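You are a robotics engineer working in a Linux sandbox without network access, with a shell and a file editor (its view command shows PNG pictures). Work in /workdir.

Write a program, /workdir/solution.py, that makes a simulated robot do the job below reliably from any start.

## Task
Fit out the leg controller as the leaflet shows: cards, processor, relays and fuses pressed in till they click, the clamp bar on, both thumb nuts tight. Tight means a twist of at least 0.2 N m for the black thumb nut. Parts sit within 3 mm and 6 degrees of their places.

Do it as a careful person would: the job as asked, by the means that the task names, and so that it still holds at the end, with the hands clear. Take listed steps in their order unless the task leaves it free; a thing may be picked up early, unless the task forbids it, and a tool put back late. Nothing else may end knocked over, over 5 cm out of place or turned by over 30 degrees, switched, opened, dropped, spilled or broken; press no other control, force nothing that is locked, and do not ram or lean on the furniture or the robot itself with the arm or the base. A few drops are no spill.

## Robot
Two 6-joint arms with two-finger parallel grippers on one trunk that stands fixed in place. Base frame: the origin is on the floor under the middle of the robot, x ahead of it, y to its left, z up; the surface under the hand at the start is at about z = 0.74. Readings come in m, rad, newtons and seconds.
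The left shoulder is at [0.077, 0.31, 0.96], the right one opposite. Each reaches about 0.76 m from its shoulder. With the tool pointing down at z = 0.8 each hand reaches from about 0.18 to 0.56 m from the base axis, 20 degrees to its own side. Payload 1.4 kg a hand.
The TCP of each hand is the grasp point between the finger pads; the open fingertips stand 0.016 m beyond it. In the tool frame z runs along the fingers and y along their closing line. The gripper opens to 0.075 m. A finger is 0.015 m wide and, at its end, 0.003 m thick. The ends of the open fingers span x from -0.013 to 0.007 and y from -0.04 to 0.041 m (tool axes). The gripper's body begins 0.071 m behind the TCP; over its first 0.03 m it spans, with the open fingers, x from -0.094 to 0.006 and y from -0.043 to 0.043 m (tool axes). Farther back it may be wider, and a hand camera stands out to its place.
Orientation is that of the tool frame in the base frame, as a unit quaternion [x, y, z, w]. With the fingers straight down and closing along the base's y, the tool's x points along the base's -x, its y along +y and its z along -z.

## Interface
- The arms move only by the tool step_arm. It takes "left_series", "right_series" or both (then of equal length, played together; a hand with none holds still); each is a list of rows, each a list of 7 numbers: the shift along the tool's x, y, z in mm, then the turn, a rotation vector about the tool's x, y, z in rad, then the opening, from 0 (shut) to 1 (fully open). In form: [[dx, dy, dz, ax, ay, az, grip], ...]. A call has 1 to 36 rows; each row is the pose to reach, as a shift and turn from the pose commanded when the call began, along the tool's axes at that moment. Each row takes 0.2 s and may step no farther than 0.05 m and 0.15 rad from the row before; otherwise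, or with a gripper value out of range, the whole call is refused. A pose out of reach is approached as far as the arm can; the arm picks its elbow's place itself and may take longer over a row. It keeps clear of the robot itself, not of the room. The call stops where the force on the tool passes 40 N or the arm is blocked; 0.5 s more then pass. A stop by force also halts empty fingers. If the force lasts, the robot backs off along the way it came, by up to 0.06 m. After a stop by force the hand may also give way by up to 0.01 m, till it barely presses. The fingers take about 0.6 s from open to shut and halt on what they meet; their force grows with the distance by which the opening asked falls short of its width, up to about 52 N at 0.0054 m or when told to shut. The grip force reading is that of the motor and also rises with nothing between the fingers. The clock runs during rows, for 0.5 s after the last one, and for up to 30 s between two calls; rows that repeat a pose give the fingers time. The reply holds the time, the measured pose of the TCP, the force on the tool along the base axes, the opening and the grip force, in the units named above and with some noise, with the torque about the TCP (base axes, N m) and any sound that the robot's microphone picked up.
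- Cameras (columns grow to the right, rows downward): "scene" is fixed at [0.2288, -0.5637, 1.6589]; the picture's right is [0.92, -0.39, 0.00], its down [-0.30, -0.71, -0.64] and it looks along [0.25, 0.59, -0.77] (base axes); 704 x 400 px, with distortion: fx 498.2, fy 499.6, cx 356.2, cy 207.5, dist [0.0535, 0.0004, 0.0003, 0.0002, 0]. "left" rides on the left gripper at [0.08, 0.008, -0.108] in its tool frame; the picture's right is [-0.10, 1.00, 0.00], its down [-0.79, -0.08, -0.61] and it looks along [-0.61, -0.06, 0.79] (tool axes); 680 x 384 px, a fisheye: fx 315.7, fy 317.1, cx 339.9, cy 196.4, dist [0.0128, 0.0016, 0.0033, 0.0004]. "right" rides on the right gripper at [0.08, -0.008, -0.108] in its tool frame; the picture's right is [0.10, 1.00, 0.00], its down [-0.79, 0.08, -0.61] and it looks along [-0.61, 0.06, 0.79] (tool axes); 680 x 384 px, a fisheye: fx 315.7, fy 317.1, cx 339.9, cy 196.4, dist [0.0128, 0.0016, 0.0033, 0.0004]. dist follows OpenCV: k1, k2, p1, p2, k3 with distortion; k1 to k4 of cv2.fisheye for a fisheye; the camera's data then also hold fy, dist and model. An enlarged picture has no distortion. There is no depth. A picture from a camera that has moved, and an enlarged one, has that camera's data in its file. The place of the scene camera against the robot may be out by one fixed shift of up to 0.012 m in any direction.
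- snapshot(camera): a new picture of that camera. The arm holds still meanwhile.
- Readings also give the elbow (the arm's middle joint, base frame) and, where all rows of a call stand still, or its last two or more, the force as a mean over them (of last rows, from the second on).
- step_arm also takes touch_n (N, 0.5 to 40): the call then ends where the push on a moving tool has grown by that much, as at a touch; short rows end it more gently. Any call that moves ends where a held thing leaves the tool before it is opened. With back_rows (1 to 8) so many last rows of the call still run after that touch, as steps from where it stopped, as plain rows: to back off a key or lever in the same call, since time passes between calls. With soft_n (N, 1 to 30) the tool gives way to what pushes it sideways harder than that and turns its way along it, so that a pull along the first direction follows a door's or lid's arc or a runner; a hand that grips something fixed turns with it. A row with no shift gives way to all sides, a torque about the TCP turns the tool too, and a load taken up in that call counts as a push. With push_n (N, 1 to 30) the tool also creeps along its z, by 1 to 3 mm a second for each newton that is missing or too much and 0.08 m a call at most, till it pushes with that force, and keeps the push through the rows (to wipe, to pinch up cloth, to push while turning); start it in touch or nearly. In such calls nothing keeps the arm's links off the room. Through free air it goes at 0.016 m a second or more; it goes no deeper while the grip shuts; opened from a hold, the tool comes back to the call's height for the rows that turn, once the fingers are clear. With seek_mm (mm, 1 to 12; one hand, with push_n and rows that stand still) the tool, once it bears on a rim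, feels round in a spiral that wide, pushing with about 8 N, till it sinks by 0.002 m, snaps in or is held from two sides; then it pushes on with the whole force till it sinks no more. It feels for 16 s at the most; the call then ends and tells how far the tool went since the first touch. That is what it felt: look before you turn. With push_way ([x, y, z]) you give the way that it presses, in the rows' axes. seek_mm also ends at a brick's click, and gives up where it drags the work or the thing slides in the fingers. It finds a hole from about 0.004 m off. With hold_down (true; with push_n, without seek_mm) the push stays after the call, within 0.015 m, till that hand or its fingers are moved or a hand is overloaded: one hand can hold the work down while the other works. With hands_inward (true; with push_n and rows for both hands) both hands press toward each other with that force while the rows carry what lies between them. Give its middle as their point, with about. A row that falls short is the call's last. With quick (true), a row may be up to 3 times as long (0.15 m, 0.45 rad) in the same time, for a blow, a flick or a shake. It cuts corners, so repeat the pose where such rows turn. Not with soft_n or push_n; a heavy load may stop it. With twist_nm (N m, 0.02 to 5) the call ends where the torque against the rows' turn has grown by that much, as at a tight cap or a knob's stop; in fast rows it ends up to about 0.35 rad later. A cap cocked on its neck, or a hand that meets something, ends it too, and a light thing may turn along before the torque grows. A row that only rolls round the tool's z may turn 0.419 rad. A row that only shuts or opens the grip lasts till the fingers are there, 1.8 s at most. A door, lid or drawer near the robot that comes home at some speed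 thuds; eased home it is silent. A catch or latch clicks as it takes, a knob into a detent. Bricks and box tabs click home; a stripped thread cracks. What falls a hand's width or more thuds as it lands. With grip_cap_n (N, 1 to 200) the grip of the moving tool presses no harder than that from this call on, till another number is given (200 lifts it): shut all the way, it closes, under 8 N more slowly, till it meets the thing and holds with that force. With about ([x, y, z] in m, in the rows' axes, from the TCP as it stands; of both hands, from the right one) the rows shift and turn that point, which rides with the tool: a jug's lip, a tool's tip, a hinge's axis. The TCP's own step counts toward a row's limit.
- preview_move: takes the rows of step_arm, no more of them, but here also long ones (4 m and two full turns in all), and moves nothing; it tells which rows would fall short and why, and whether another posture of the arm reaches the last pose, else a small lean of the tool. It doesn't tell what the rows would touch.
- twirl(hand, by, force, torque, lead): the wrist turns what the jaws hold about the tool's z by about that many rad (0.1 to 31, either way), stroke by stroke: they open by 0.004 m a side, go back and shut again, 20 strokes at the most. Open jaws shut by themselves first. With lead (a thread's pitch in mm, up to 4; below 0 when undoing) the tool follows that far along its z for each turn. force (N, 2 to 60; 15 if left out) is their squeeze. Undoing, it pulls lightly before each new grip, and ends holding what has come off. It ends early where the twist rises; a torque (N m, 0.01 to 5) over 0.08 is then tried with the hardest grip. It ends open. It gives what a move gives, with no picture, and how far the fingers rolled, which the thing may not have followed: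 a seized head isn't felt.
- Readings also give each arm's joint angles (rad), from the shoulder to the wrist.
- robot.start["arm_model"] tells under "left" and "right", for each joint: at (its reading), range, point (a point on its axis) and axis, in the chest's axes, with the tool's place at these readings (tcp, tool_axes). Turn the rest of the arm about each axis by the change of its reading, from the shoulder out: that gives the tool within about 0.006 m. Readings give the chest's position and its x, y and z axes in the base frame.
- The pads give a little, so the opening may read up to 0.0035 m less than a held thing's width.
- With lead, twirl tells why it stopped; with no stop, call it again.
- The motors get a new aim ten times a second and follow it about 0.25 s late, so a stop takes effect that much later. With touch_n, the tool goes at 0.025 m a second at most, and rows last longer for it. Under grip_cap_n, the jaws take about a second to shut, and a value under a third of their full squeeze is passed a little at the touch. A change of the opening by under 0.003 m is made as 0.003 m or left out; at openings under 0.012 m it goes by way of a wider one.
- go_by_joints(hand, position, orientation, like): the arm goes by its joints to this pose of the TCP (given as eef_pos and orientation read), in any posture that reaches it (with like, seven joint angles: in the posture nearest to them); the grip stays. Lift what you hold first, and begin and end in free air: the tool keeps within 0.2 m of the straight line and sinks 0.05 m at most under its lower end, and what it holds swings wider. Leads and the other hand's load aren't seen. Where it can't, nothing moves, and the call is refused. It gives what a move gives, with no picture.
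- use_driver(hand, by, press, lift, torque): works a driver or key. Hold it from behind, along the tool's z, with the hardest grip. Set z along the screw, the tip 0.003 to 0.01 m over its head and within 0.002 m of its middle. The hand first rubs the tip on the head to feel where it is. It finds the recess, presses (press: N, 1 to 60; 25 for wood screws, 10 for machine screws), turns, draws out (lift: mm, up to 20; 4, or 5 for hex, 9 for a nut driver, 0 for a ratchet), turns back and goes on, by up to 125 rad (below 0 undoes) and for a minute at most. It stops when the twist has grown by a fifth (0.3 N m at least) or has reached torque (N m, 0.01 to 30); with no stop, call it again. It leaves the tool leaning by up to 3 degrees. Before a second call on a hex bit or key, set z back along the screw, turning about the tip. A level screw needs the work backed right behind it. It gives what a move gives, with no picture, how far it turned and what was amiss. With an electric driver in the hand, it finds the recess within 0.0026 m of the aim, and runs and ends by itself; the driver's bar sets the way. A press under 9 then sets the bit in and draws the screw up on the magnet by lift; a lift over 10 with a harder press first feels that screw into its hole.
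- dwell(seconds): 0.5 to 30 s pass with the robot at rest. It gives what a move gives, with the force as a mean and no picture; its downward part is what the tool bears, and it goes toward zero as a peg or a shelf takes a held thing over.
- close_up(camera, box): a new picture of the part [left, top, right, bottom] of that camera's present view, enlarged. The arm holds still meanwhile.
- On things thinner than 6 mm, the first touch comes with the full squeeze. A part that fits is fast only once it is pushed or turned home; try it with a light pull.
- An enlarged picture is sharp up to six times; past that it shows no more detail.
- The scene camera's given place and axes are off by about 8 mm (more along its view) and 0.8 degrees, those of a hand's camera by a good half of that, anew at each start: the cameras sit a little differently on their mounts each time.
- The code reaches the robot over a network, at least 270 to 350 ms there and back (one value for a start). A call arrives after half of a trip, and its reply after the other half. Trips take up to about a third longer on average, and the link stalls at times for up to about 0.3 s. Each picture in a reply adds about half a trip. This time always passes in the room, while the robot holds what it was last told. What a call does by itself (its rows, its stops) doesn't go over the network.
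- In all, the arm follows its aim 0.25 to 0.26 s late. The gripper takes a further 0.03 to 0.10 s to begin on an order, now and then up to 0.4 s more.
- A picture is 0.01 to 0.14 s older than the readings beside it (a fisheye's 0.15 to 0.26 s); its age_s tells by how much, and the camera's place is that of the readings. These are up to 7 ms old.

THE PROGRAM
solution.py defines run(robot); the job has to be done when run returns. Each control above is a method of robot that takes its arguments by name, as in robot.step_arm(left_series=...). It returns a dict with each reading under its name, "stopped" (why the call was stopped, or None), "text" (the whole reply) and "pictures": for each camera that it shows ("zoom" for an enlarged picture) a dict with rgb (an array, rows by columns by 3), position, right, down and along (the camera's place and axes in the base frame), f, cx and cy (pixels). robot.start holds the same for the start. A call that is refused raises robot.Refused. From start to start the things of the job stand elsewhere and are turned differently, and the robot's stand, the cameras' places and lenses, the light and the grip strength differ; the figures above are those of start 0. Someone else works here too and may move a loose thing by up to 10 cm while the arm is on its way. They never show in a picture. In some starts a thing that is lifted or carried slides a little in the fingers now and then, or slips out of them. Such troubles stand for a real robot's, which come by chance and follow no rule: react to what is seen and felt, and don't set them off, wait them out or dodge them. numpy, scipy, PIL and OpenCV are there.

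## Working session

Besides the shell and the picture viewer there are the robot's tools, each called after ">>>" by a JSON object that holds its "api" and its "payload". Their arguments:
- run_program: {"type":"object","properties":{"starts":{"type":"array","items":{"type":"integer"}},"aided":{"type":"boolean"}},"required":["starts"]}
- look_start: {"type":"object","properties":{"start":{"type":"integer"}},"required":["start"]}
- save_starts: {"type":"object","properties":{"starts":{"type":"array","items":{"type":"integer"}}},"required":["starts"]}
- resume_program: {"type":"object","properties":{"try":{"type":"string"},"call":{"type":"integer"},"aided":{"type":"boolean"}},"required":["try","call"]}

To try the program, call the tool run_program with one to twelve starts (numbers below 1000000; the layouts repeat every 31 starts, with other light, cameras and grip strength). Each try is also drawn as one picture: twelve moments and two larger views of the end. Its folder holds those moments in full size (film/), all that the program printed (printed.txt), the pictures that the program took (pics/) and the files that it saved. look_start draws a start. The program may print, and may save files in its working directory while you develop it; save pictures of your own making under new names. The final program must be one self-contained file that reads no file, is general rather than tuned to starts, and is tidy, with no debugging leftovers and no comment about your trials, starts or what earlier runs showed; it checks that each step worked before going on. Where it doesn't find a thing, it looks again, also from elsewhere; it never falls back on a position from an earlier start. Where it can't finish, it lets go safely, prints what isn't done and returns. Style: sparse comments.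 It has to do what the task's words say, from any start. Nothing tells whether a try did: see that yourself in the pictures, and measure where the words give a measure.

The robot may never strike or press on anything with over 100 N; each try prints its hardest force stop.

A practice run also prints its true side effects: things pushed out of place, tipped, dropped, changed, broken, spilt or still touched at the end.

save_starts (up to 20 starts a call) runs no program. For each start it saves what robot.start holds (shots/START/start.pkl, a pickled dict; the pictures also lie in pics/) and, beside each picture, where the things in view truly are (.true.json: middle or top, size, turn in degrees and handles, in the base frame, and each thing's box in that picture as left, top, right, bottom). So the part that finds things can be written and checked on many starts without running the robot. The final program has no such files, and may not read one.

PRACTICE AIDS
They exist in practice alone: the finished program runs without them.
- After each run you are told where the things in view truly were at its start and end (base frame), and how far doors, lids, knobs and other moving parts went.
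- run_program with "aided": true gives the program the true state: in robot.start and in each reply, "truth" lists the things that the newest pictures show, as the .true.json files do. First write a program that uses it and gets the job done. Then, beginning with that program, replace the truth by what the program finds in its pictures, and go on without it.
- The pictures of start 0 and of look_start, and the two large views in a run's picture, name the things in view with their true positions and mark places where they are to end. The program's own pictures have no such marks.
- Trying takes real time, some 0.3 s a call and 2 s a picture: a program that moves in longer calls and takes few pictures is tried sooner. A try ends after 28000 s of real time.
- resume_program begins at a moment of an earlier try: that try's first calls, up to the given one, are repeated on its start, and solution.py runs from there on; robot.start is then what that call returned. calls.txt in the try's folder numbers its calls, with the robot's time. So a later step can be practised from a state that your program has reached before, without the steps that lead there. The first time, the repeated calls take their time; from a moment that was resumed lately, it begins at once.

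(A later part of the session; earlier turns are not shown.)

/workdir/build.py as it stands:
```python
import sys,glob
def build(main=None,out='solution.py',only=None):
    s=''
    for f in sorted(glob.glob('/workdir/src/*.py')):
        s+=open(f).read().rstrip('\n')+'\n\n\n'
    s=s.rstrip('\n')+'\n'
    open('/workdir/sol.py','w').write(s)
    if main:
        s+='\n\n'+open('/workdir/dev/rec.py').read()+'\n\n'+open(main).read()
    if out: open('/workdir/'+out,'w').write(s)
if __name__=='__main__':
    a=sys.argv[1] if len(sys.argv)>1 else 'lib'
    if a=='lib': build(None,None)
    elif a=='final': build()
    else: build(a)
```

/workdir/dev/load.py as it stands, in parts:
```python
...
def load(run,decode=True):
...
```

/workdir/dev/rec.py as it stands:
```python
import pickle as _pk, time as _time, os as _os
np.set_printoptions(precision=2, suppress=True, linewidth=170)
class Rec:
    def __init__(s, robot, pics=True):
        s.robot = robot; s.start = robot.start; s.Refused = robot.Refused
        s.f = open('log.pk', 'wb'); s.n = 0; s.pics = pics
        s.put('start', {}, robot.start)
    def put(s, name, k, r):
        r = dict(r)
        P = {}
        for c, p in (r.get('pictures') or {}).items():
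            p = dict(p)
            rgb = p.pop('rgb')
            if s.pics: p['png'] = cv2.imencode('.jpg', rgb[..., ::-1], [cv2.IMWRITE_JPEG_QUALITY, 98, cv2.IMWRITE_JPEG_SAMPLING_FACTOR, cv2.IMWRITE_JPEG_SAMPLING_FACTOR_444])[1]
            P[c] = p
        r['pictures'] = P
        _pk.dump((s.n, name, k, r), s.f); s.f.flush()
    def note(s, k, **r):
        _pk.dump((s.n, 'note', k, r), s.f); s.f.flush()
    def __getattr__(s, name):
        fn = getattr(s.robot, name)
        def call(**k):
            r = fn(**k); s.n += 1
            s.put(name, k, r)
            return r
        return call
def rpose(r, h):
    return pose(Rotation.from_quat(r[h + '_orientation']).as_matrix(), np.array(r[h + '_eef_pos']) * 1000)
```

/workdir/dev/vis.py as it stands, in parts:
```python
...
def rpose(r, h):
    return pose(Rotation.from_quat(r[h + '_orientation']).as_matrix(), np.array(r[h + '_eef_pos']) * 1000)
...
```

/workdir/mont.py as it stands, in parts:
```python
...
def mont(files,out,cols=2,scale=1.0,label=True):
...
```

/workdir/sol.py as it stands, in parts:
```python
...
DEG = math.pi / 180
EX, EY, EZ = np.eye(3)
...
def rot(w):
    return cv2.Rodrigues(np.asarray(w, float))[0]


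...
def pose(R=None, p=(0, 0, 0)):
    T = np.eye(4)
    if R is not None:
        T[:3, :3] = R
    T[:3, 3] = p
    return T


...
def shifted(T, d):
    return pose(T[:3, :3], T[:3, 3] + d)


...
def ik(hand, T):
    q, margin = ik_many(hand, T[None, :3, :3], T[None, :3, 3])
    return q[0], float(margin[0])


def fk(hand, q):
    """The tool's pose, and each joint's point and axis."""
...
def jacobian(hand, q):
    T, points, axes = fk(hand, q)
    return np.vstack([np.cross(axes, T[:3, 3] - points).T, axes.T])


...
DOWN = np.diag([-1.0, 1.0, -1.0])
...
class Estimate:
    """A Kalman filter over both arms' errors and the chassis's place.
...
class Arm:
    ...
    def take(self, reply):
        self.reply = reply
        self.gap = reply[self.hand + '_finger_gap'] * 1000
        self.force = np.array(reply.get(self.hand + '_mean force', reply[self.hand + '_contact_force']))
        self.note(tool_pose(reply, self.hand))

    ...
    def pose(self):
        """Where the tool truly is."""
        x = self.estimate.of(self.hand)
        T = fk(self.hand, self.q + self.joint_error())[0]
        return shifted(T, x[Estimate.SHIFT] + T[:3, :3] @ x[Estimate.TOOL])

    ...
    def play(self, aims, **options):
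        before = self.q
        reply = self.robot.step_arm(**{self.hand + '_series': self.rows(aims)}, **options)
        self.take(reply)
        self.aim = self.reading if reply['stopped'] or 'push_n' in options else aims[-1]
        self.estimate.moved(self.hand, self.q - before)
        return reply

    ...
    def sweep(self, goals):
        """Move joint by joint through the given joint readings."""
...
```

```bash
cd /workdir && cat runs/$(ls runs | tail -1)/printed.txt
```

```text
cal 0.8855437106810787 [1.38 0.13 1.25] [-0.51 -0.04  0.08]
loc 0.7161887477669363 684.05 [ 0.04 -0.92  0.38] [-0.28  0.04 -0.17] [-0.15  0.1   0.05  2.75  0.19  2.13] [ 6.75 -0.44  1.62]
loc 0.790045827229179 531.75 [0.33 0.28 0.6 ] [ 0.09 -0.02  0.12] [-0.11  0.11  0.07  2.75  0.12  2.25] [ 6.74 -0.5   1.52]
[[ 0.   -1.    0.    3.5 ]
 [-0.98  0.    0.21  0.  ]
 [-0.21  0.   -0.98 30.  ]
 [ 0.    0.    0.    1.  ]] (array([-0.  ,  0.67,  1.7 ,  0.51, -0.  , -0.04]), 0.9751422827540528)
part 0.54 [-1.18 -6.94  7.71] [-3.49 -0.19  0.14]
part 0.57 [ 0.24 -1.35  0.72] [-1.81 -0.03 -0.03]
part 0.51 [-0.29  0.3  -0.39] [ 0.33 -0.08  0.08]
at grasp 0.435003028894572 [ 0.07 -0.1  -6.67] [ 0.09 -1.04  0.09]
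gap 8.6 60.3 clock: 27.3
left_eef_pos: [0.4728, 0.2993, 0.7993]
left_orientation: [-0.022, 0.
gap 8.6 [-0.8 -0.6 -0.7]
in hand 0.34602008267413015 [-0.17 -0.92 -1.28] [-0.83 -6.71  0.38]
(array([-0.39,  1.07,  0.91,  0.82,  0.14, -0.42]), 0.30446861894087435)
z40 q 0.77 0.44 off [-0.29 -2.29 35.19] [-0.75  0.43 -0.08] F [ 0.97 -0.16  0.05] aim-read [ 1.41 -0.12  3.4 ] H [ 9.55  4.   30.65]
z16 q 0.71 0.45 off [-0.11 -2.11 16.62] [-0.58  0.4  -0.05] F [ 5.81 -2.67  3.24] aim-read [ 1.6  -0.6  -0.49] H [ 9.63  4.06 30.39]
z11 q 0.71 0.4 off [-0.08 -3.11 18.45] [ 1.23  0.17 -0.12] F [ 3.31 -1.58  2.35] aim-read [ 2.01 -0.68 -4.78] H [ 9.96  4.05 28.34]
z10 q 0.72 0.38 off [ 0.02 -2.86 18.48] [ 0.    0.48 -0.14] F [-5.83  2.42  1.3 ] aim-read [ 2.3  -0.22 -8.13] H [10.06  4.1  28.27]
   >> None []
z7 q 0.72 0.39 off [ 0.04 -4.   20.85] [ 1.99  0.24 -0.07] F [-3.14  0.74  3.25] aim-read [  2.54   0.19 -11.13] H [10.51  4.11 25.65]
   >> None []
z4 q 0.73 0.41 off [-0.02 -2.85 19.44] [-1.24  0.15 -0.27] F [-5.64  1.96  3.92] aim-read [  2.8    0.63 -16.57] H [10.39  4.12 27.08]
   >> None []
z1 q 0.71 0.4 off [-0.16 -2.76 18.73] [-0.6  -0.18 -0.26] F [ 3.84 -1.7   7.39] aim-read [  3.58   0.1  -18.14] H [10.21  4.14 27.89]
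   >> None []
z-2 q 0.71 0.42 off [-0.2  -2.09 17.42] [-1.02 -0.21 -0.26] F [ 2.42 -1.24  7.25] aim-read [  2.86   0.54 -20.66] H [ 9.86  4.14 29.4 ]
   >> None []
z-6 q 0.72 0.42 off [-0.25 -3.45 19.48] [ 1.37 -0.65 -0.18] F [ 2.02 -1.23  8.67] aim-read [  2.46  -0.38 -23.29] H [10.29  4.15 27.12]
   >> None []
z-10 q 0.72 0.41 off [-0.09 -3.98 21.1 ] [ 2.07 -0.41 -0.24] F [-3.95  1.7   8.6 ] aim-read [  3.46  -0.3  -28.93] H [10.64  4.16 25.3 ]
   >> None []
z-15 q 0.72 0.41 off [ 0.1  -2.48 18.71] [-1.33  0.16 -0.43] F [-6.01  2.    9.67] aim-read [  3.09  -0.73 -35.74] H [10.33  4.18 27.85]
   >> None []
z-20 q 0.71 0.42 off [-0.04 -3.73 20.55] [ 1.77 -0.46 -0.28] F [ 0.62 -0.37 12.45] aim-read [  2.97   0.03 -38.52] H [10.58  4.18 25.88]
open q 0.69 0.17 off [ 0.54 -2.79 19.89] [ 2.58 -1.34 -1.13] F [-3.2   1.28  0.54] aim-read [ 1.47  0.57 -2.07] H [ 9.38  3.3  26.34]
[[ 0.   -1.    0.    3.5 ]
 [-0.94  0.    0.34  0.  ]
 [-0.34  0.   -0.94 30.  ]
 [ 0.    0.    0.    1.  ]] (array([ 0.14,  0.57,  1.89,  0.29, -0.05,  0.09]), 0.8644847770124866)
part 0.85 [-3.16  0.29  1.96] [-0.19  0.21  0.23]
part 0.73 [ 0.03  0.15 -0.51] [0.01 0.   0.04]
part 0.73 [-0.04  0.21 -0.4 ] [-0.01  0.   -0.01]
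at grasp 0.69757395999404 [ 3.75  0.8  -2.18] [ 0.13  0.12 -0.01]
gap 8.6 59.9 clock: 91.0
left_eef_pos: [0.4715, 0.3566, 0.7924]
left_orientation: [-0.021, 0.
gap 8.6 [ 0.5  1.1 -2.4]
in hand 0.7448315562950922 [ 2.62 -0.61 -1.08] [0.1  0.04 0.12]
(array([-0.46,  1.12,  0.82,  0.84,  0.15, -0.48]), 0.18664034688836467)
z40 q 0.64 0.7 off [ 0.32 -1.38 33.95] [-0.74 -0.09 -0.09] F [ 6.39 -2.8   0.31] aim-read [ 0.86 -0.35  4.34] H [ 7.86  4.06 29.06]
z16 q 0.63 0.61 off [ 0.33 -2.26 17.32] [-0.74 -0.1  -0.3 ] F [ 1.76 -0.68  2.34] aim-read [ 2.06 -0.74 -0.66] H [ 7.88  3.97 29.02]
z11 q 0.66 0.63 off [ 0.36 -2.08 17.14] [-0.48 -0.17 -0.39] F [ 4.42 -2.11  4.05] aim-read [ 1.58 -1.42 -5.9 ] H [ 7.78  3.96 29.12]
z10 q 0.65 0.64 off [ 1.12 -0.49 16.99] [ 0.03 -0.09 -0.14] F [-0.38  0.17  1.5 ] aim-read [ 0.71  0.08 -6.73] H [ 7.78  3.97 29.14]
   >> None []
z7 q 0.64 0.63 off [ 1.11 -0.48 16.96] [ 0.2  -0.17 -0.15] F [ 3.27 -1.52  4.12] aim-read [  0.46  -0.23 -10.03] H [ 7.76  3.98 29.15]
   >> None []
z4 q 0.63 0.65 off [ 1.12 -0.46 16.96] [ 0.32 -0.22 -0.14] F [ 0.15 -0.38  5.07] aim-read [  0.51  -0.09 -12.45] H [ 7.76  3.98 29.17]
   >> None []
z1 q 0.63 0.62 off [ 1.13 -0.48 16.99] [ 0.47 -0.29 -0.13] F [ 0.31 -0.27  5.42] aim-read [  0.73   0.   -15.89] H [ 7.76  3.99 29.16]
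   >> None []
z-2 q 0.64 0.64 off [ 1.15 -0.46 16.99] [ 0.45 -0.25 -0.15] F [0.28 0.01 5.51] aim-read [  0.62  -0.15 -18.92] H [ 7.77  3.99 29.15]
   >> None []
z-6 q 0.63 0.62 off [ 1.16 -0.41 16.98] [ 0.48 -0.24 -0.12] F [ 0.08 -0.03  7.36] aim-read [  0.59   0.07 -22.7 ] H [ 7.78  4.02 29.15]
   >> None []
z-10 q 0.64 0.64 off [ 1.23 -0.41 17.01] [ 0.59 -0.35 -0.17] F [-2.89  1.25  8.23] aim-read [  0.59   0.19 -26.41] H [ 7.8   3.98 29.14]
   >> None []
z-15 q 0.63 0.63 off [ 1.24 -0.4  17.05] [ 0.77 -0.4  -0.23] F [-2.58  1.26 10.25] aim-read [  0.48  -0.26 -31.61] H [ 7.82  4.   29.1 ]
   >> None []
z-20 q 0.64 0.62 off [ 1.29 -0.34 17.07] [ 0.81 -0.42 -0.25] F [-4.16  1.59 10.45] aim-read [  0.41  -0.29 -36.81] H [ 7.83  4.   29.09]
open q 0.61 0.09 off [ 1.91  1.24 17.  ] [ 1.67 -1.35  0.49] F [ 3.94 -1.86  1.62] aim-read [-0.84  1.26 -2.77] H [ 8.04  4.26 28.98]
[[ 0.   -1.    0.    3.5 ]
 [-0.91  0.    0.42  0.  ]
 [-0.42  0.   -0.91 30.  ]
 [ 0.    0.    0.    1.  ]] (array([ 0.28,  0.56,  1.93,  0.18, -0.12,  0.22]), 0.82042679099567)
part 0.8 [-4.44  0.29  2.2 ] [-0.2   0.1   0.04]
part 0.74 [-0.14  0.39 -0.86] [0.06 0.04 0.08]
part 0.71 [ 0.37  0.12 -0.01] [-0.01  0.06  0.02]
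at grasp 0.6490661367124142 [ 2.5  -1.16 -2.88] [ 0.31  0.13 -0.  ]
gap 8.6 59.8 clock: 154.8
left_eef_pos: [0.4723, 0.413, 0.7953]
left_orientation: [-0.017, 0.
gap 8.6 [-2.4 -0.4 -2.3]
in hand 0.7023985088036487 [ 1.56 -0.56 -2.69] [ 0.2  -0.1   0.02]
(array([-0.53,  1.11,  0.83,  0.76,  0.21, -0.53]), 0.20450629583316343)
z40 q 0.55 0.74 off [ 1.39 -0.05 40.65] [ 0.11 -0.09 -0.1 ] F [ 4.57 -2.72  0.74] aim-read [ 0.37 -0.94 -2.35] H [11.18  4.15 29.79]
z16 q 0.54 0.73 off [ 1.31 -0.6  16.06] [-0.24  0.12 -0.14] F [ 1.74 -1.09  0.39] aim-read [ 0.45 -1.42  0.01] H [11.21  4.16 29.77]
z11 q 0.52 0.68 off [ 0.63 -2.2   7.58] [-0.53  0.26 -0.23] F [ 2.97 -1.52 -0.13] aim-read [ 1.71 -1.81  3.48] H [11.22  4.12 29.73]
z10 q 0.53 0.64 off [ 0.69 -2.2   7.64] [-0.53  0.27 -0.22] F [-2.11  1.58 -0.28] aim-read [ 1.82 -1.98  2.65] H [11.25  4.15 29.72]
   >> None ['the left tool went since the first touch: [-0.0002, 0.0, 0.0009]']
seek q 0.54 0.64 off [3.26 2.96 8.16] [ 3.27 -1.14  0.4 ] F [-1.84  0.54  8.71] aim-read [-0.04 -0.35  0.24] H [11.16  4.16 29.82]
open q 0.56 0.07 off [ -1.52  -4.37 -21.43] [ 1.23  2.06 -2.11] F [-2.27  1.1   7.32] aim-read [ 0.19 -0.06  0.14] H [10.44  5.48 29.9 ]
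```

```bash
cd /workdir && cat > dev/show.py <<'E'
from dev.load import *
run=sys.argv[1]; ns=[int(a) for a in sys.argv[4:]]; cols=int(sys.argv[2]); sz=int(sys.argv[3])
import glob
run=glob.glob(f'/workdir/runs/{run}*')[0].split('/')[-1]
L=[(n,list(r['pictures'].values())[0]) for n,name,k,r in load(run,False) if name in('close_up','snapshot')]
if not ns: print([n for n,_ in L]); sys.exit()
ims=[]
for n in ns:
    m,p=min(L,key=lambda a:abs(a[0]-n-.1)); im=rgb(p)
    ims.append(lab(cv2.resize(im,(sz,sz*im.shape[0]//im.shape[1]),interpolation=cv2.INTER_AREA),m))
mont(ims,'/workdir/tmp/a.png',cols)
E
python3 -m dev.show 009 3 600; python3 -m dev.show 009 4 480 17 20 25 28 46 64 66 84 104 110 113 116
```

```text
[2, 5, 8, 11, 13, 15, 17, 20, 23, 25, 27, 29, 31, 33, 35, 37, 39, 41, 43, 45, 48, 52, 54, 56, 58, 61, 64, 66, 68, 70, 72, 74, 76, 78, 80, 82, 84, 86, 89, 93, 95, 97, 99, 102, 105, 107, 109, 111, 113, 116]
```

View /workdir/tmp/a.png

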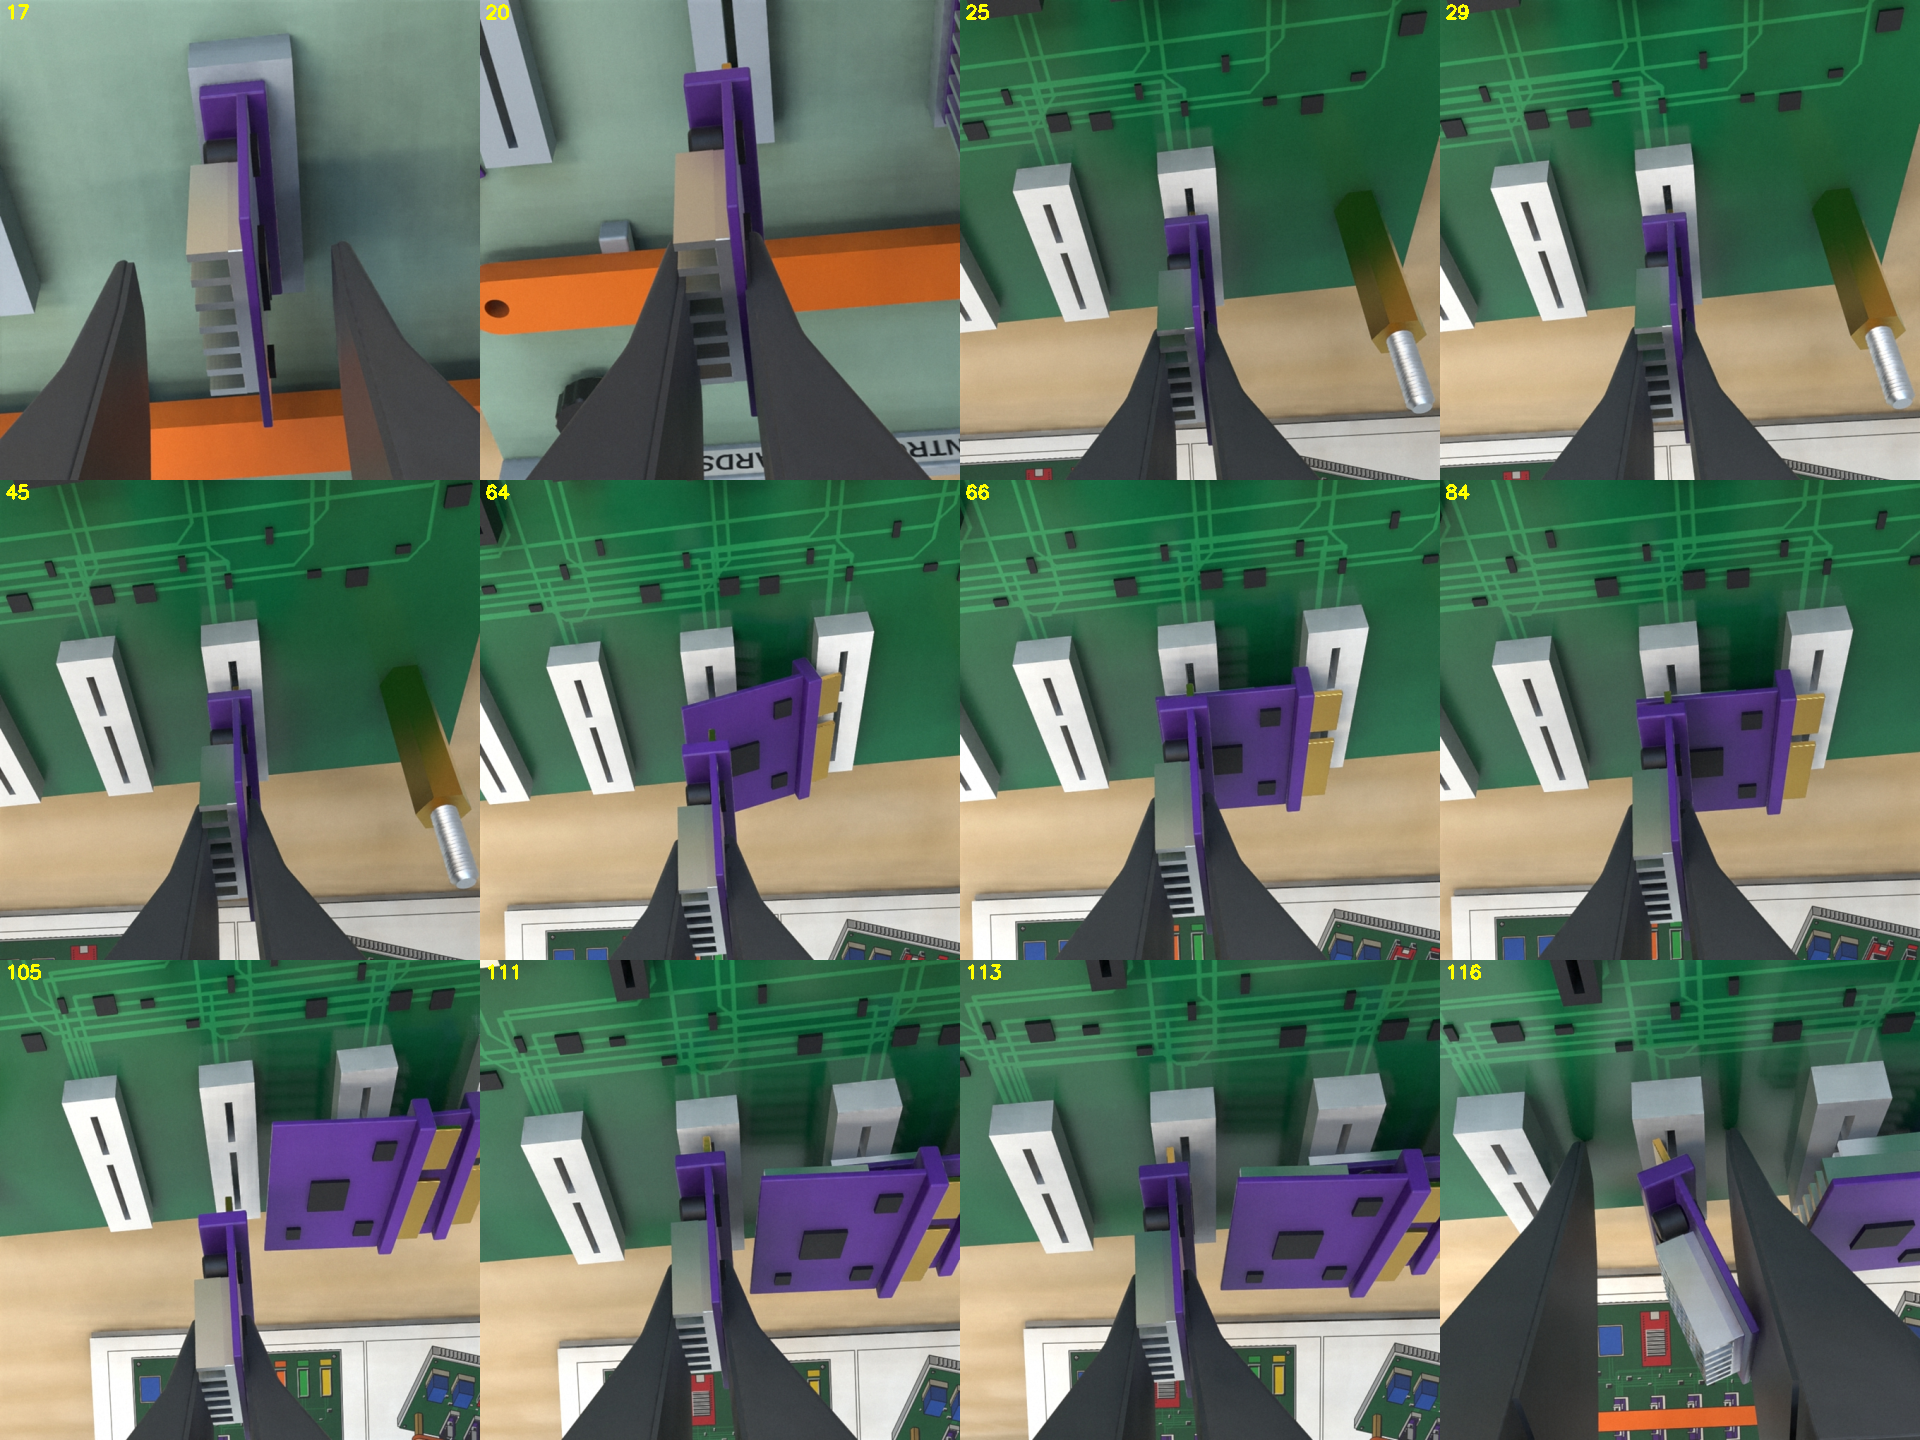

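```bash
cd /workdir && cat dev/x.py > dev/m6.py; cat >> dev/m6.py <<'E'
def run(robot):
    robot = Rec(robot); est = Estimate(); a = Arm(robot, 'left', est); np.set_printoptions(precision=1)
    T0 = pose(rot(EY * -20 * DEG) @ DOWN, [540, 90, 870]); q0 = ik('left', T0)[0]
    def pr(s):
        print(f"{s:8s}{a.reply['clock']:6.1f} aim", a.aim[:3, 3] - T0[:3, 3], 'err', a.reading[:3, 3] - a.aim[:3, 3], 'dq', (a.q - ik('left', a.aim)[0]) * 1000)
    a.sweep([q0]); pr('arrive')
    for i in range(5): a.take(robot.dwell(seconds=.5)); pr('dwell')
    for i in range(4): a.play([a.aim]); pr('hold')
    for d in ([0, 0, -10], [0, 0, -3], [0, 0, 3], [3, 0, 0], [0, 3, 0]):
        a.play([shifted(a.aim, d)]); pr('step')
        for i in range(3): a.take(robot.dwell(seconds=.5)); pr('dwell')
        a.take(robot.dwell(seconds=3)); pr('dwell3')
        a.play([a.aim]); pr('hold')
        a.play([a.aim] * 10); pr('hold10')
    rng = np.random.default_rng(0)
    for i in range(6):
        q = ik('left', shifted(T0, rng.normal(size=3) * 4))[0]
        amp = np.array([8, 14, -24, 22, 16, 16]) / 1000
        a.play([fk('left', q + amp * (-1) ** (k // 2) * (1 - k / 20))[0] for k in range(21)]); pr('dither')
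        a.play([a.aim] * 5); pr('hold5')
E
python3 build.py dev/m6.py
```

```text
(no output)
```

>>> {"api": "run_program", "payload": {"starts": [18], "aided": true}}

```text
start 18: the program ran to its end; ended at 124 s after 57 calls; force stops 0; side effects: none; picture: runs/010_start18/film.png
truly, at the start (base frame, m): leg controller chassis middle [0.52, 0.05, 0.785], turned -90.0 degrees; orange clamp bar middle [0.538, 0.33, 0.763], turned -90.0 degrees; purple motor card middle [0.472, 0.411, 0.775], turned -90.0 degrees; purple motor card middle [0.472, 0.355, 0.775], turned -90.0 degrees; purple motor card middle [0.472, 0.299, 0.775], turned -90.0 degrees; purple motor card middle [0.49, 0.206, 0.754], turned -81.0 degrees; yellow blade fuse middle [0.526, -0.346, 0.755], turned -5.0 degrees; green blade fuse middle [0.44, -0.111, 0.755], turned 158.0 degrees; orange blade fuse middle [0.606, -0.226, 0.755], turned 12.0 degrees; red blade fuse middle [0.435, -0.178, 0.755], turned 118.0 degrees; blue power relay middle [0.589, -0.345, 0.762], turned -83.0 degrees; blue power relay middle [0.564, -0.277, 0.762], turned 1.0 degrees; red processor module middle [0.491, -0.088, 0.753], turned 80.0 degrees; black thumb nut middle [0.42, 0.449, 0.749], turned 160.0 degrees; black thumb nut middle [0.592, 0.247, 0.758], turned -105.0 degrees; motor card board middle [0.53, 0.33, 0.753], turned -90.0 degrees
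truly, at the end (base frame, m): leg controller chassis middle [0.52, 0.05, 0.785], turned -90.0 degrees; orange clamp bar middle [0.538, 0.33, 0.763], turned -90.0 degrees; purple motor card middle [0.472, 0.411, 0.775], turned -90.0 degrees; purple motor card middle [0.472, 0.355, 0.775], turned -90.0 degrees; purple motor card middle [0.472, 0.299, 0.775], turned -90.0 degrees; purple motor card middle [0.49, 0.206, 0.754], turned -81.0 degrees; yellow blade fuse middle [0.526, -0.346, 0.755], turned -5.0 degrees; green blade fuse middle [0.44, -0.111, 0.755], turned 158.0 degrees; orange blade fuse middle [0.606, -0.226, 0.755], turned 12.0 degrees; red blade fuse middle [0.435, -0.178, 0.755], turned 118.0 degrees; blue power relay middle [0.589, -0.345, 0.762], turned -83.0 degrees; blue power relay middle [0.564, -0.277, 0.762], turned 1.0 degrees; red processor module middle [0.491, -0.088, 0.753], turned 80.0 degrees; black thumb nut middle [0.42, 0.449, 0.749], turned 160.0 degrees; black thumb nut middle [0.592, 0.247, 0.758], turned -105.0 degrees; motor card board middle [0.53, 0.33, 0.753], turned -90.0 degrees
.2]
hold10    55.2 aim [  0.  -0. -10.] err [-2.1  0.2 -2. ] dq [-0.3 -1.8 10.2 -1.6 -2.7 -1.3]
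step      56.4 aim [  3.  -0. -10.] err [-0.5 -1.5  1.7] dq [-2.2 -5.3  3.6 -2.  -1.9 -2.3]
dwell     57.8 aim [  3.  -0. -10.] err [ 0.1 -1.4  2. ] dq [-1.5 -2.2 -3.4  1.8 -2.1 -1.6]
dwell     59.2 aim [  3.  -0. -10.] err [ 0.1 -1.4  2. ] dq [-1.5 -2.2 -3.4  1.8 -2.1 -1.6]
dwell     60.7 aim [  3.  -0. -10.] err [ 0.1 -1.4  2. ] dq [-1.5 -2.2 -3.4  1.8 -2.1 -1.6]
dwell3    64.5 aim [  3.  -0. -10.] err [ 0.2 -1.4  2.1] dq [-1.5 -1.6 -4.8  2.6 -2.2 -1.5]
hold      65.6 aim [  3.  -0. -10.] err [ 0.2 -1.4  2.1] dq [-1.5 -1.6 -4.8  2.6 -2.2 -1.5]
hold10    68.5 aim [  3.  -0. -10.] err [ 0.3 -1.4  2.1] dq [-1.1 -5.5  2.9 -4.1 -3.2 -1.1]
step      69.6 aim [  3.   3. -10.] err [ 0.2 -2.9  0.7] dq [-4.1  2.6 -7.1  1.1 -1.3 -4.1]
dwell     71.1 aim [  3.   3. -10.] err [ 0.1 -2.8  0.6] dq [-4.1  1.8 -5.2  0.  -1.3 -4. ]
dwell     72.5 aim [  3.   3. -10.] err [ 0.1 -2.8  0.6] dq [-4.1  1.8 -5.2  0.  -1.3 -4. ]
dwell     73.9 aim [  3.   3. -10.] err [ 0.1 -2.7  0.5] dq [-3.9  1.5 -4.4 -0.6 -1.4 -3.9]
dwell3    77.8 aim [  3.   3. -10.] err [ 0.  -2.5  0.4] dq [-3.9  4.4 -9.7  4.4 -0.3 -3.9]
hold      78.9 aim [  3.   3. -10.] err [ 0.  -2.5  0.4] dq [-3.9  4.4 -9.7  4.4 -0.3 -3.9]
hold10    81.8 aim [  3.   3. -10.] err [ 0.  -2.4  0.3] dq [-3.7  4.2 -8.8  3.9 -0.1 -5.7]
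dither    86.9 aim [ 0.5 -0.5  2.6] err [-1.7 -0.2 -2.8] dq [-1.9  3.5  3.2  1.8  1.4 -2.3]
hold5     88.8 aim [ 0.5 -0.5  2.6] err [-1.7 -0.2 -2.9] dq [-1.9  3.5  3.6  1.4  1.4 -2.3]
dither    93.9 aim [ 0.4 -2.1  1.4] err [-0.7  0.2 -1.9] dq [-0.9  2.5  2.4 -0.2  2.6 -0.8]
hold5     95.8 aim [ 0.4 -2.1  1.4] err [-0.9 -0.2 -1.6] dq [-1.8  2.5  1.3  1.1  2.9 -1.7]
dither   100.9 aim [ 5.2  3.8 -2.8] err [-0.2 -0.8  1.1] dq [-2.3  1.3 -6.8  5.9  2.5  0.1]
hold5    102.8 aim [ 5.2  3.8 -2.8] err [-0.3 -0.8  0.9] dq [-2.4  0.7 -4.9  4.6  2.5  0. ]
dither   108.0 aim [-5.1 -2.5  0.2] err [-0.3 -0.6  0.9] dq [-1.5 -1.2 -1.4  2.2  0.7 -1.3]
hold5    109.9 aim [-5.1 -2.5  0.2] err [-0.3 -0.6  0.8] dq [-1.5 -1.2 -1.   1.9  0.7 -1.3]
dither   115.0 aim [-9.3 -0.9 -5. ] err [-0.6  1.4 -2. ] dq [ 1.6 -2.8 12.8 -8.1  1.1 -0.4]
hold5    116.9 aim [-9.3 -0.9 -5. ] err [-0.8  1.2 -2.1] dq [ 1.4 -0.9  9.5 -4.8  0.4 -0.9]
dither   122.0 aim [-2.9 -2.2 -1.3] err [ 0.3 -0.7  2.3] dq [ -1.2   2.7 -13.9  10.6   0.3   1. ]
hold5    123.9 aim [-2.9 -2.2 -1.3] err [ 0.3 -0.7  2.1] dq [ -1.2   2.7 -13.1   9.8   0.3   1. ]
```

```bash
cd /workdir && head -32 runs/$(ls runs | tail -1)/printed.txt
```

```text
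arrive     3.9 aim [ 0. -0. -0.] err [0.4 0.2 3.2] dq [  2.1   1.  -14.5  13.1  -4.5  -0.6]
dwell      5.2 aim [ 0. -0. -0.] err [ 0.1 -1.4  2.6] dq [ -1.    3.7 -17.2  13.3  -3.8  -1.6]
dwell      6.7 aim [ 0. -0. -0.] err [ 0.1 -1.4  2.6] dq [ -1.    3.7 -17.2  13.3  -3.8  -1.6]
dwell      8.0 aim [ 0. -0. -0.] err [ 0.1 -1.4  2.6] dq [ -1.    3.7 -17.2  13.3  -3.8  -1.6]
dwell      9.4 aim [ 0. -0. -0.] err [ 0.1 -1.4  2.6] dq [ -1.    3.7 -17.2  13.3  -3.8  -1.6]
dwell     10.8 aim [ 0. -0. -0.] err [ 0.1 -1.4  2.6] dq [ -1.    3.7 -17.2  13.3  -3.8  -1.6]
hold      11.9 aim [ 0. -0. -0.] err [ 0.1 -1.4  2.6] dq [ -1.    3.7 -17.2  13.3  -3.8  -1.6]
hold      13.0 aim [ 0. -0. -0.] err [ 0.1 -1.4  2.5] dq [ -1.    3.7 -16.8  12.9  -3.8  -1.6]
hold      14.1 aim [ 0. -0. -0.] err [ 0.2 -1.4  2.5] dq [ -0.9   4.3 -17.9  13.4  -3.9  -1.5]
hold      15.3 aim [ 0. -0. -0.] err [ 0.2 -1.4  2.5] dq [ -0.9   4.3 -17.9  13.4  -3.9  -1.5]
step      16.4 aim [  0.  -0. -10.] err [-4.4  0.5 -4.9] dq [-1.5  1.8 13.5  2.5 -3.1 -1.3]
dwell     17.8 aim [  0.  -0. -10.] err [-4.5  0.6 -5.1] dq [-1.4  1.1 15.6  1.1 -3.1 -1.2]
dwell     19.2 aim [  0.  -0. -10.] err [-4.5  0.6 -5.1] dq [-1.4  1.1 15.6  1.1 -3.1 -1.2]
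dwell     20.6 aim [  0.  -0. -10.] err [-4.5  0.6 -5. ] dq [-1.4  1.1 15.3  1.5 -3.1 -1.2]
dwell3    24.5 aim [  0.  -0. -10.] err [-4.5  0.6 -4.9] dq [-1.4  1.  14.9  1.8 -3.1 -1.2]
hold      25.7 aim [  0.  -0. -10.] err [-4.5  0.6 -4.9] dq [-1.4  1.  14.9  1.8 -3.1 -1.2]
hold10    28.6 aim [  0.  -0. -10.] err [-4.5  0.6 -4.8] dq [-1.4  1.  14.6  2.2 -3.1 -1.2]
step      29.7 aim [  0.  -0. -13.] err [-2.9  0.2 -2.9] dq [-1.3 -1.3 12.6 -1.5 -1.8 -0.3]
dwell     31.1 aim [  0.  -0. -13.] err [-2.9  0.2 -2.8] dq [-1.3 -1.4 12.3 -1.2 -1.8 -0.3]
dwell     32.5 aim [  0.  -0. -13.] err [-3.   0.2 -2.8] dq [-1.4 -1.9 13.2 -1.6 -1.8 -0.4]
dwell     33.9 aim [  0.  -0. -13.] err [-3.   0.3 -2.8] dq [-1.2 -2.2 13.7 -1.8 -1.9 -0.2]
dwell3    37.8 aim [  0.  -0. -13.] err [-3.   0.3 -2.8] dq [-1.2 -2.2 13.7 -1.8 -1.9 -0.2]
hold      38.9 aim [  0.  -0. -13.] err [-3.   0.3 -2.8] dq [-1.2 -2.2 13.7 -1.8 -1.9 -0.2]
hold10    41.8 aim [  0.  -0. -13.] err [-3.1  0.3 -2.8] dq [-1.3 -2.7 14.7 -2.3 -1.8 -0.3]
step      43.0 aim [  0.  -0. -10.] err [-2.6  0.3 -2.5] dq [-0.2 -1.5 11.4 -0.9 -3.7 -1.5]
dwell     44.3 aim [  0.  -0. -10.] err [-2.5  0.4 -2.6] dq [ 0.  -1.2 11.2 -1.1 -3.8 -1.2]
dwell     45.7 aim [  0.  -0. -10.] err [-2.4  0.4 -2.5] dq [ 0.1 -0.7  9.9 -0.3 -3.8 -1.1]
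dwell     47.1 aim [  0.  -0. -10.] err [-2.4  0.4 -2.5] dq [ 0.1 -0.7  9.9 -0.3 -3.8 -1.1]
dwell3    51.0 aim [  0.  -0. -10.] err [-2.2  0.3 -2.2] dq [-0.2 -2.5 12.3 -3.  -2.8 -1.2]
hold      52.3 aim [  0.  -0. -10.] err [-2.2  0.3 -2.2] dq [-0.2 -2.5 12.3 -3.  -2.8 -1.2]
hold10    55.2 aim [  0.  -0. -10.] err [-2.1  0.2 -2. ] dq [-0.3 -1.8 10.2 -1.6 -2.7 -1.3]
step      56.4 aim [  3.  -0. -10.] err [-0.5 -1.5  1.7] dq [-2.2 -5.3  3.6 -2.  -1.9 -2.3]
```

```bash
cd /workdir && cat > dev/kp.py <<'E'
from dev.vis import *
np.set_printoptions(precision=2)
def series(run,h='left'):
    L=load(run,False);aim=rpose(L[0][3],h);out=[]
    for n,name,k,r in L[1:]:
        if name=='step_arm' and h+'_series' in k:
            row=np.array(k[h+'_series'][-1]);aim=aim@pose(rot(row[3:6]),row[:3])
            if r['stopped'] or 'push_n' in k: break
        if name in('step_arm','dwell'):
            j=np.array(r[h+'_joint angles']);q=np.array([-j[0],j[1],j[3],j[4],j[5]-math.pi/2,-j[6]])
            qr=ik(h,rpose(r,h))[0]
            J=jacobian(h,qr);J[:3]/=1000
            F=np.r_[r.get(h+'_mean force',r[h+'_contact_force']),r[h+'_wrist_torque']]
            out.append((n,name,ik(h,aim)[0],q,qr,-J.T@F,F))
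    return out
if __name__=='__main__':
  for run in ['010_start18','009_start18']:
    S=series(run)
    print(np.mean([s[3]-s[4] for s in S],0)*1000,np.std([s[3]-s[4] for s in S],0)*1000)
    off=np.mean([s[3]-s[4] for s in S],0)
    for n,name,qa,q,qr,tau,F in S[:: 2 if run<'010' else 3]: print(n,name[:4],'e',((qa-q+off)*1000).round(0),'tau',tau,'F',F[:3])
    E=np.array([s[2]-s[3]+off for s in S]);T=np.array([s[5] for s in S])
    print([np.polyfit(E[:,j],T[:,j],1).round(1) for j in range(6)])
E
python3 -m dev.kp
```

```text
[-0.2  -0.08 -0.25  0.17 -0.   -0.06] [0.61 1.58 2.76 2.22 0.79 0.62]
1 step e [ -3.  -2.  17. -15.   3.   1.] tau [0.4  0.69 1.3  1.13 0.12 0.12] F [ 4.2 -2.7  0.7]
4 dwel e [  1.  -3.  17. -15.   3.   1.] tau [-0.03 -0.23 -0.46 -0.44 -0.01 -0.08] F [-1.42  0.78 -0.09]
7 step e [  1.  -3.  17. -15.   3.   1.] tau [-0.02  0.02 -0.28 -0.35 -0.01 -0.06] F [-1.39  0.72  0.27]
10 step e [  1.  -3.  17. -13.   3.   1.] tau [ 0.   -0.14 -0.39 -0.4   0.   -0.07] F [-1.45  0.72  0.03]
13 dwel e [  1.  -1. -13.  -2.   3.   1.] tau [0.02 0.28 0.79 0.75 0.   0.05] F [ 2.88 -1.31 -0.07]
16 step e [  1.  -1. -15.  -2.   3.   1.] tau [ 0.1   0.19  0.67  0.65  0.01 -0.02] F [ 2.61 -1.23 -0.13]
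19 dwel e [  1.   0. -10.  -1.   3.   1.] tau [0.06 0.35 0.71 0.62 0.02 0.04] F [ 2.31 -1.13  0.18]
22 dwel e [  1.   0. -10.  -1.   3.   1.] tau [ 0.01  0.32  0.7   0.61 -0.01  0.07] F [ 2.4  -1.14  0.16]
25 step e [  1.   2. -13.   3.   3.   1.] tau [-0.24 -0.01  0.07  0.09 -0.1  -0.03] F [ 0.5  0.3 -0.1]
28 dwel e [  1.   2. -11.   3.   3.   1.] tau [-0.07 -0.66 -0.9  -0.67  0.02 -0.02] F [-2.33  1.12 -0.76]
31 step e [  1.   2. -10.   3.   2.   1.] tau [-0.1  -0.52 -0.7  -0.51  0.   -0.04] F [-1.77  1.01 -0.63]
34 dwel e [ 2.  5. -0.  1.  2.  1.] tau [ 0.06 -0.44 -0.86 -0.76 -0.01 -0.11] F [-2.98  1.29 -0.33]
37 step e [ 2.  3. -0.  1.  2.  1.] tau [-0.06 -0.34 -0.73 -0.67 -0.02 -0.01] F [-2.58  1.17 -0.17]
40 dwel e [ 4. -5. 11. -4.  1.  4.] tau [0.18 0.34 0.56 0.46 0.03 0.03] F [ 1.66 -1.08  0.32]
43 dwel e [ 4. -5.  9. -4.  1.  4.] tau [0.11 0.31 0.52 0.45 0.01 0.05] F [ 1.51 -0.93  0.22]
46 step e [ 1. -5. -2. -1. -2.  3.] tau [-0.15  0.28  0.68  0.65 -0.04  0.07] F [ 2.6 -0.9  0.1]
49 step e [ 1. -1. -5.  1. -3.  2.] tau [-0.09 -0.38 -0.57 -0.46 -0.03 -0.04] F [-1.65  0.92 -0.44]
52 step e [ 2.  2. -1. -1. -1.  2.] tau [ 0.19  0.56  0.51  0.25  0.03 -0.01] F [ 0.8 -0.7  1. ]
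55 step e [ -1.   1. -12.   7.  -1.  -1.] tau [0.09 0.28 0.6  0.5  0.01 0.03] F [ 1.99 -1.08  0.23]
[array([0.2, 0. ]), array([-85.,  -0.]), array([-6.4,  0. ]), array([-7.4,  0. ]), array([-0.8,  0. ]), array([ 6.1, -0. ])]
[-0.12  0.38 -0.66  0.38 -0.01  0.08] [0.69 1.53 2.94 2.19 1.   0.83]
1 step e [ 2. -0.  0.  1. -0. -0.] tau [ 0.01  0.01 -0.02 -0.02  0.02  0.  ] F [-0.06 -0.08  0.02]
4 step e [-1.  3. -1. -6.  2. -0.] tau [-0.06 -0.36 -0.74 -0.63 -0.07 -0.09] F [-2.04  1.21 -0.57]
7 step e [ -4.  -5.  25. -21.   5.  -4.] tau [-0.26 -0.08 -0.4  -0.4  -0.09 -0.05] F [-1.16  1.15  0.15]
10 step e [ 3. -3.  5. -6. -2.  1.] tau [0.15 0.22 0.66 0.46 0.02 0.04] F [ 1.96 -0.47  0.18]
14 step e [ 3.  8. -5. -0. -2. -1.] tau [ 0.15 -0.4  -1.01 -0.71  0.03  0.02] F [-2.91 -0.38 -0.03]
18 step e [ 4.  4.  5. -6. -3. -1.] tau [ 0.    0.28  0.47  0.26 -0.01 -0.01] F [1.19 0.02 0.31]
21 step e [ -1. -17.  27. -14.   5.  -5.] tau [-0.44 -1.96 -2.41 -2.25 -0.1  -0.27] F [-8.1  4.3 -2.7]
24 step e [  2. -12.  25. -27.  -0.  -1.] tau [0.13 2.47 2.53 1.58 0.   0.13] F [ 5.81 -2.67  3.24]
28 step e [  4.  16.   2. -20.  -7.  -1.] tau [-0.07 -0.23 -1.29 -1.52 -0.07 -0.09] F [-5.83  2.42  1.3 ]
32 step e [  4.  24.  16. -41.  -1.  -2.] tau [ 0.14  1.15 -0.4  -1.42  0.   -0.09] F [-5.64  1.96  3.92]
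36 step e [  1.  29.  26. -55.   8.  -4.] tau [0.14 3.95 2.56 0.7  0.08 0.05] F [ 2.42 -1.24  7.25]
40 step e [  1.  62.  -5. -46.   2.  -3.] tau [-0.04  3.63  1.09 -1.   -0.01 -0.1 ] F [-3.95  1.7   8.6 ]
44 step e [  0.  58.  39. -92.   4.  -5.] tau [0.03 6.25 3.42 0.27 0.   0.02] F [ 0.62 -0.37 12.45]
47 step e [  3.  12. -15.   5.  -0.  -1.] tau [ 0.02 -0.18 -0.74 -0.8   0.03 -0.06] F [-3.2   1.28  0.54]
50 step e [  2. -15.  16.  -8.  -4.   3.] tau [ 0.12  0.13  1.64  1.24 -0.    0.  ] F [ 5.8  0.4 -0.8]
53 step e [ 2. -1. -1.  5.  1. -3.] tau [ 0.12  0.16 -0.11 -0.17  0.05  0.05] F [-0.74 -0.49  0.73]
57 step e [ -1.  13. -18.   4.   1.  -3.] tau [ 0.   -0.22 -0.98 -0.68  0.02 -0.01] F [-2.9  -0.34  0.73]
60 step e [ -0.   0. -11.   0.   0.   1.] tau [-0.41 -0.81 -0.38  0.09 -0.21 -0.07] F [ 0.5  1.1 -2.4]
63 step e [ -0. -16.  16. -11.   4.  -2.] tau [-0.17  0.98  1.69  1.66 -0.04  0.14] F [ 6.39 -2.8   0.31]
67 step e [ -3.   3.  21. -31.   8.  -6.] tau [-0.06  2.78  2.39  1.3  -0.02  0.14] F [ 4.42 -2.11  4.05]
71 step e [  0.  13.  12. -22.   1.  -3.] tau [-0.03  2.61  2.06  0.97 -0.01  0.06] F [ 3.27 -1.52  4.12]
75 step e [  1.  28.   5. -25.   0.  -3.] tau [0.06 2.79 1.56 0.19 0.02 0.01] F [ 0.31 -0.27  5.42]
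79 step e [  2.  34.  24. -48.   0.  -3.] tau [-0.02  3.71  1.99  0.14 -0.03 -0.  ] F [ 0.08 -0.03  7.36]
83 step e [  1.  55.  17. -57.   1.  -3.] tau [-0.03  4.79  2.04 -0.46 -0.04 -0.05] F [-2.58  1.26 10.25]
87 step e [ 3.  6. -1. -3. -1. -1.] tau [0.27 1.88 2.06 1.34 0.1  0.13] F [ 4.86 -2.9   2.3 ]
90 step e [ -4. -11.   9.   9.   1.  -7.] tau [0.2  1.   1.78 1.53 0.06 0.09] F [ 5.4 -3.   0.9]
92 step e [  2.   3. -10.  -1.  -6.   0.] tau [0.18 0.04 0.17 0.11 0.05 0.03] F [ 0.67 -0.36  0.  ]
96 step e [  1.   8. -14.   3.  -0.   1.] tau [-0.16 -0.03 -0.68 -0.54 -0.04 -0.01] F [-2.35 -0.18  0.92]
100 step e [ -1.  11. -14.   6.   3.  -4.] tau [-0.08  0.12  0.05 -0.02 -0.02 -0.01] F [-0.09  0.19  0.41]
103 step e [   0.   57. -124.   58.    4.   -7.] tau [-0.18 -1.03 -1.11 -1.02 -0.01 -0.13] F [-3.5  2.4 -1.5]
106 step e [-2. -3.  7. -9.  1. -3.] tau [0.04 0.43 0.58 0.45 0.02 0.06] F [ 1.74 -1.09  0.39]
110 step e [-2. -1. -5. -5.  2. -4.] tau [-0.19 -0.56 -0.79 -0.66 -0.02 -0.07] F [-2.11  1.58 -0.28]
[array([32.2, -0. ]), array([43.4,  0.5]), array([18.5,  0.5]), array([-3.8, -0.1]), array([-2.5,  0. ]), array([6.5, 0. ])]
```

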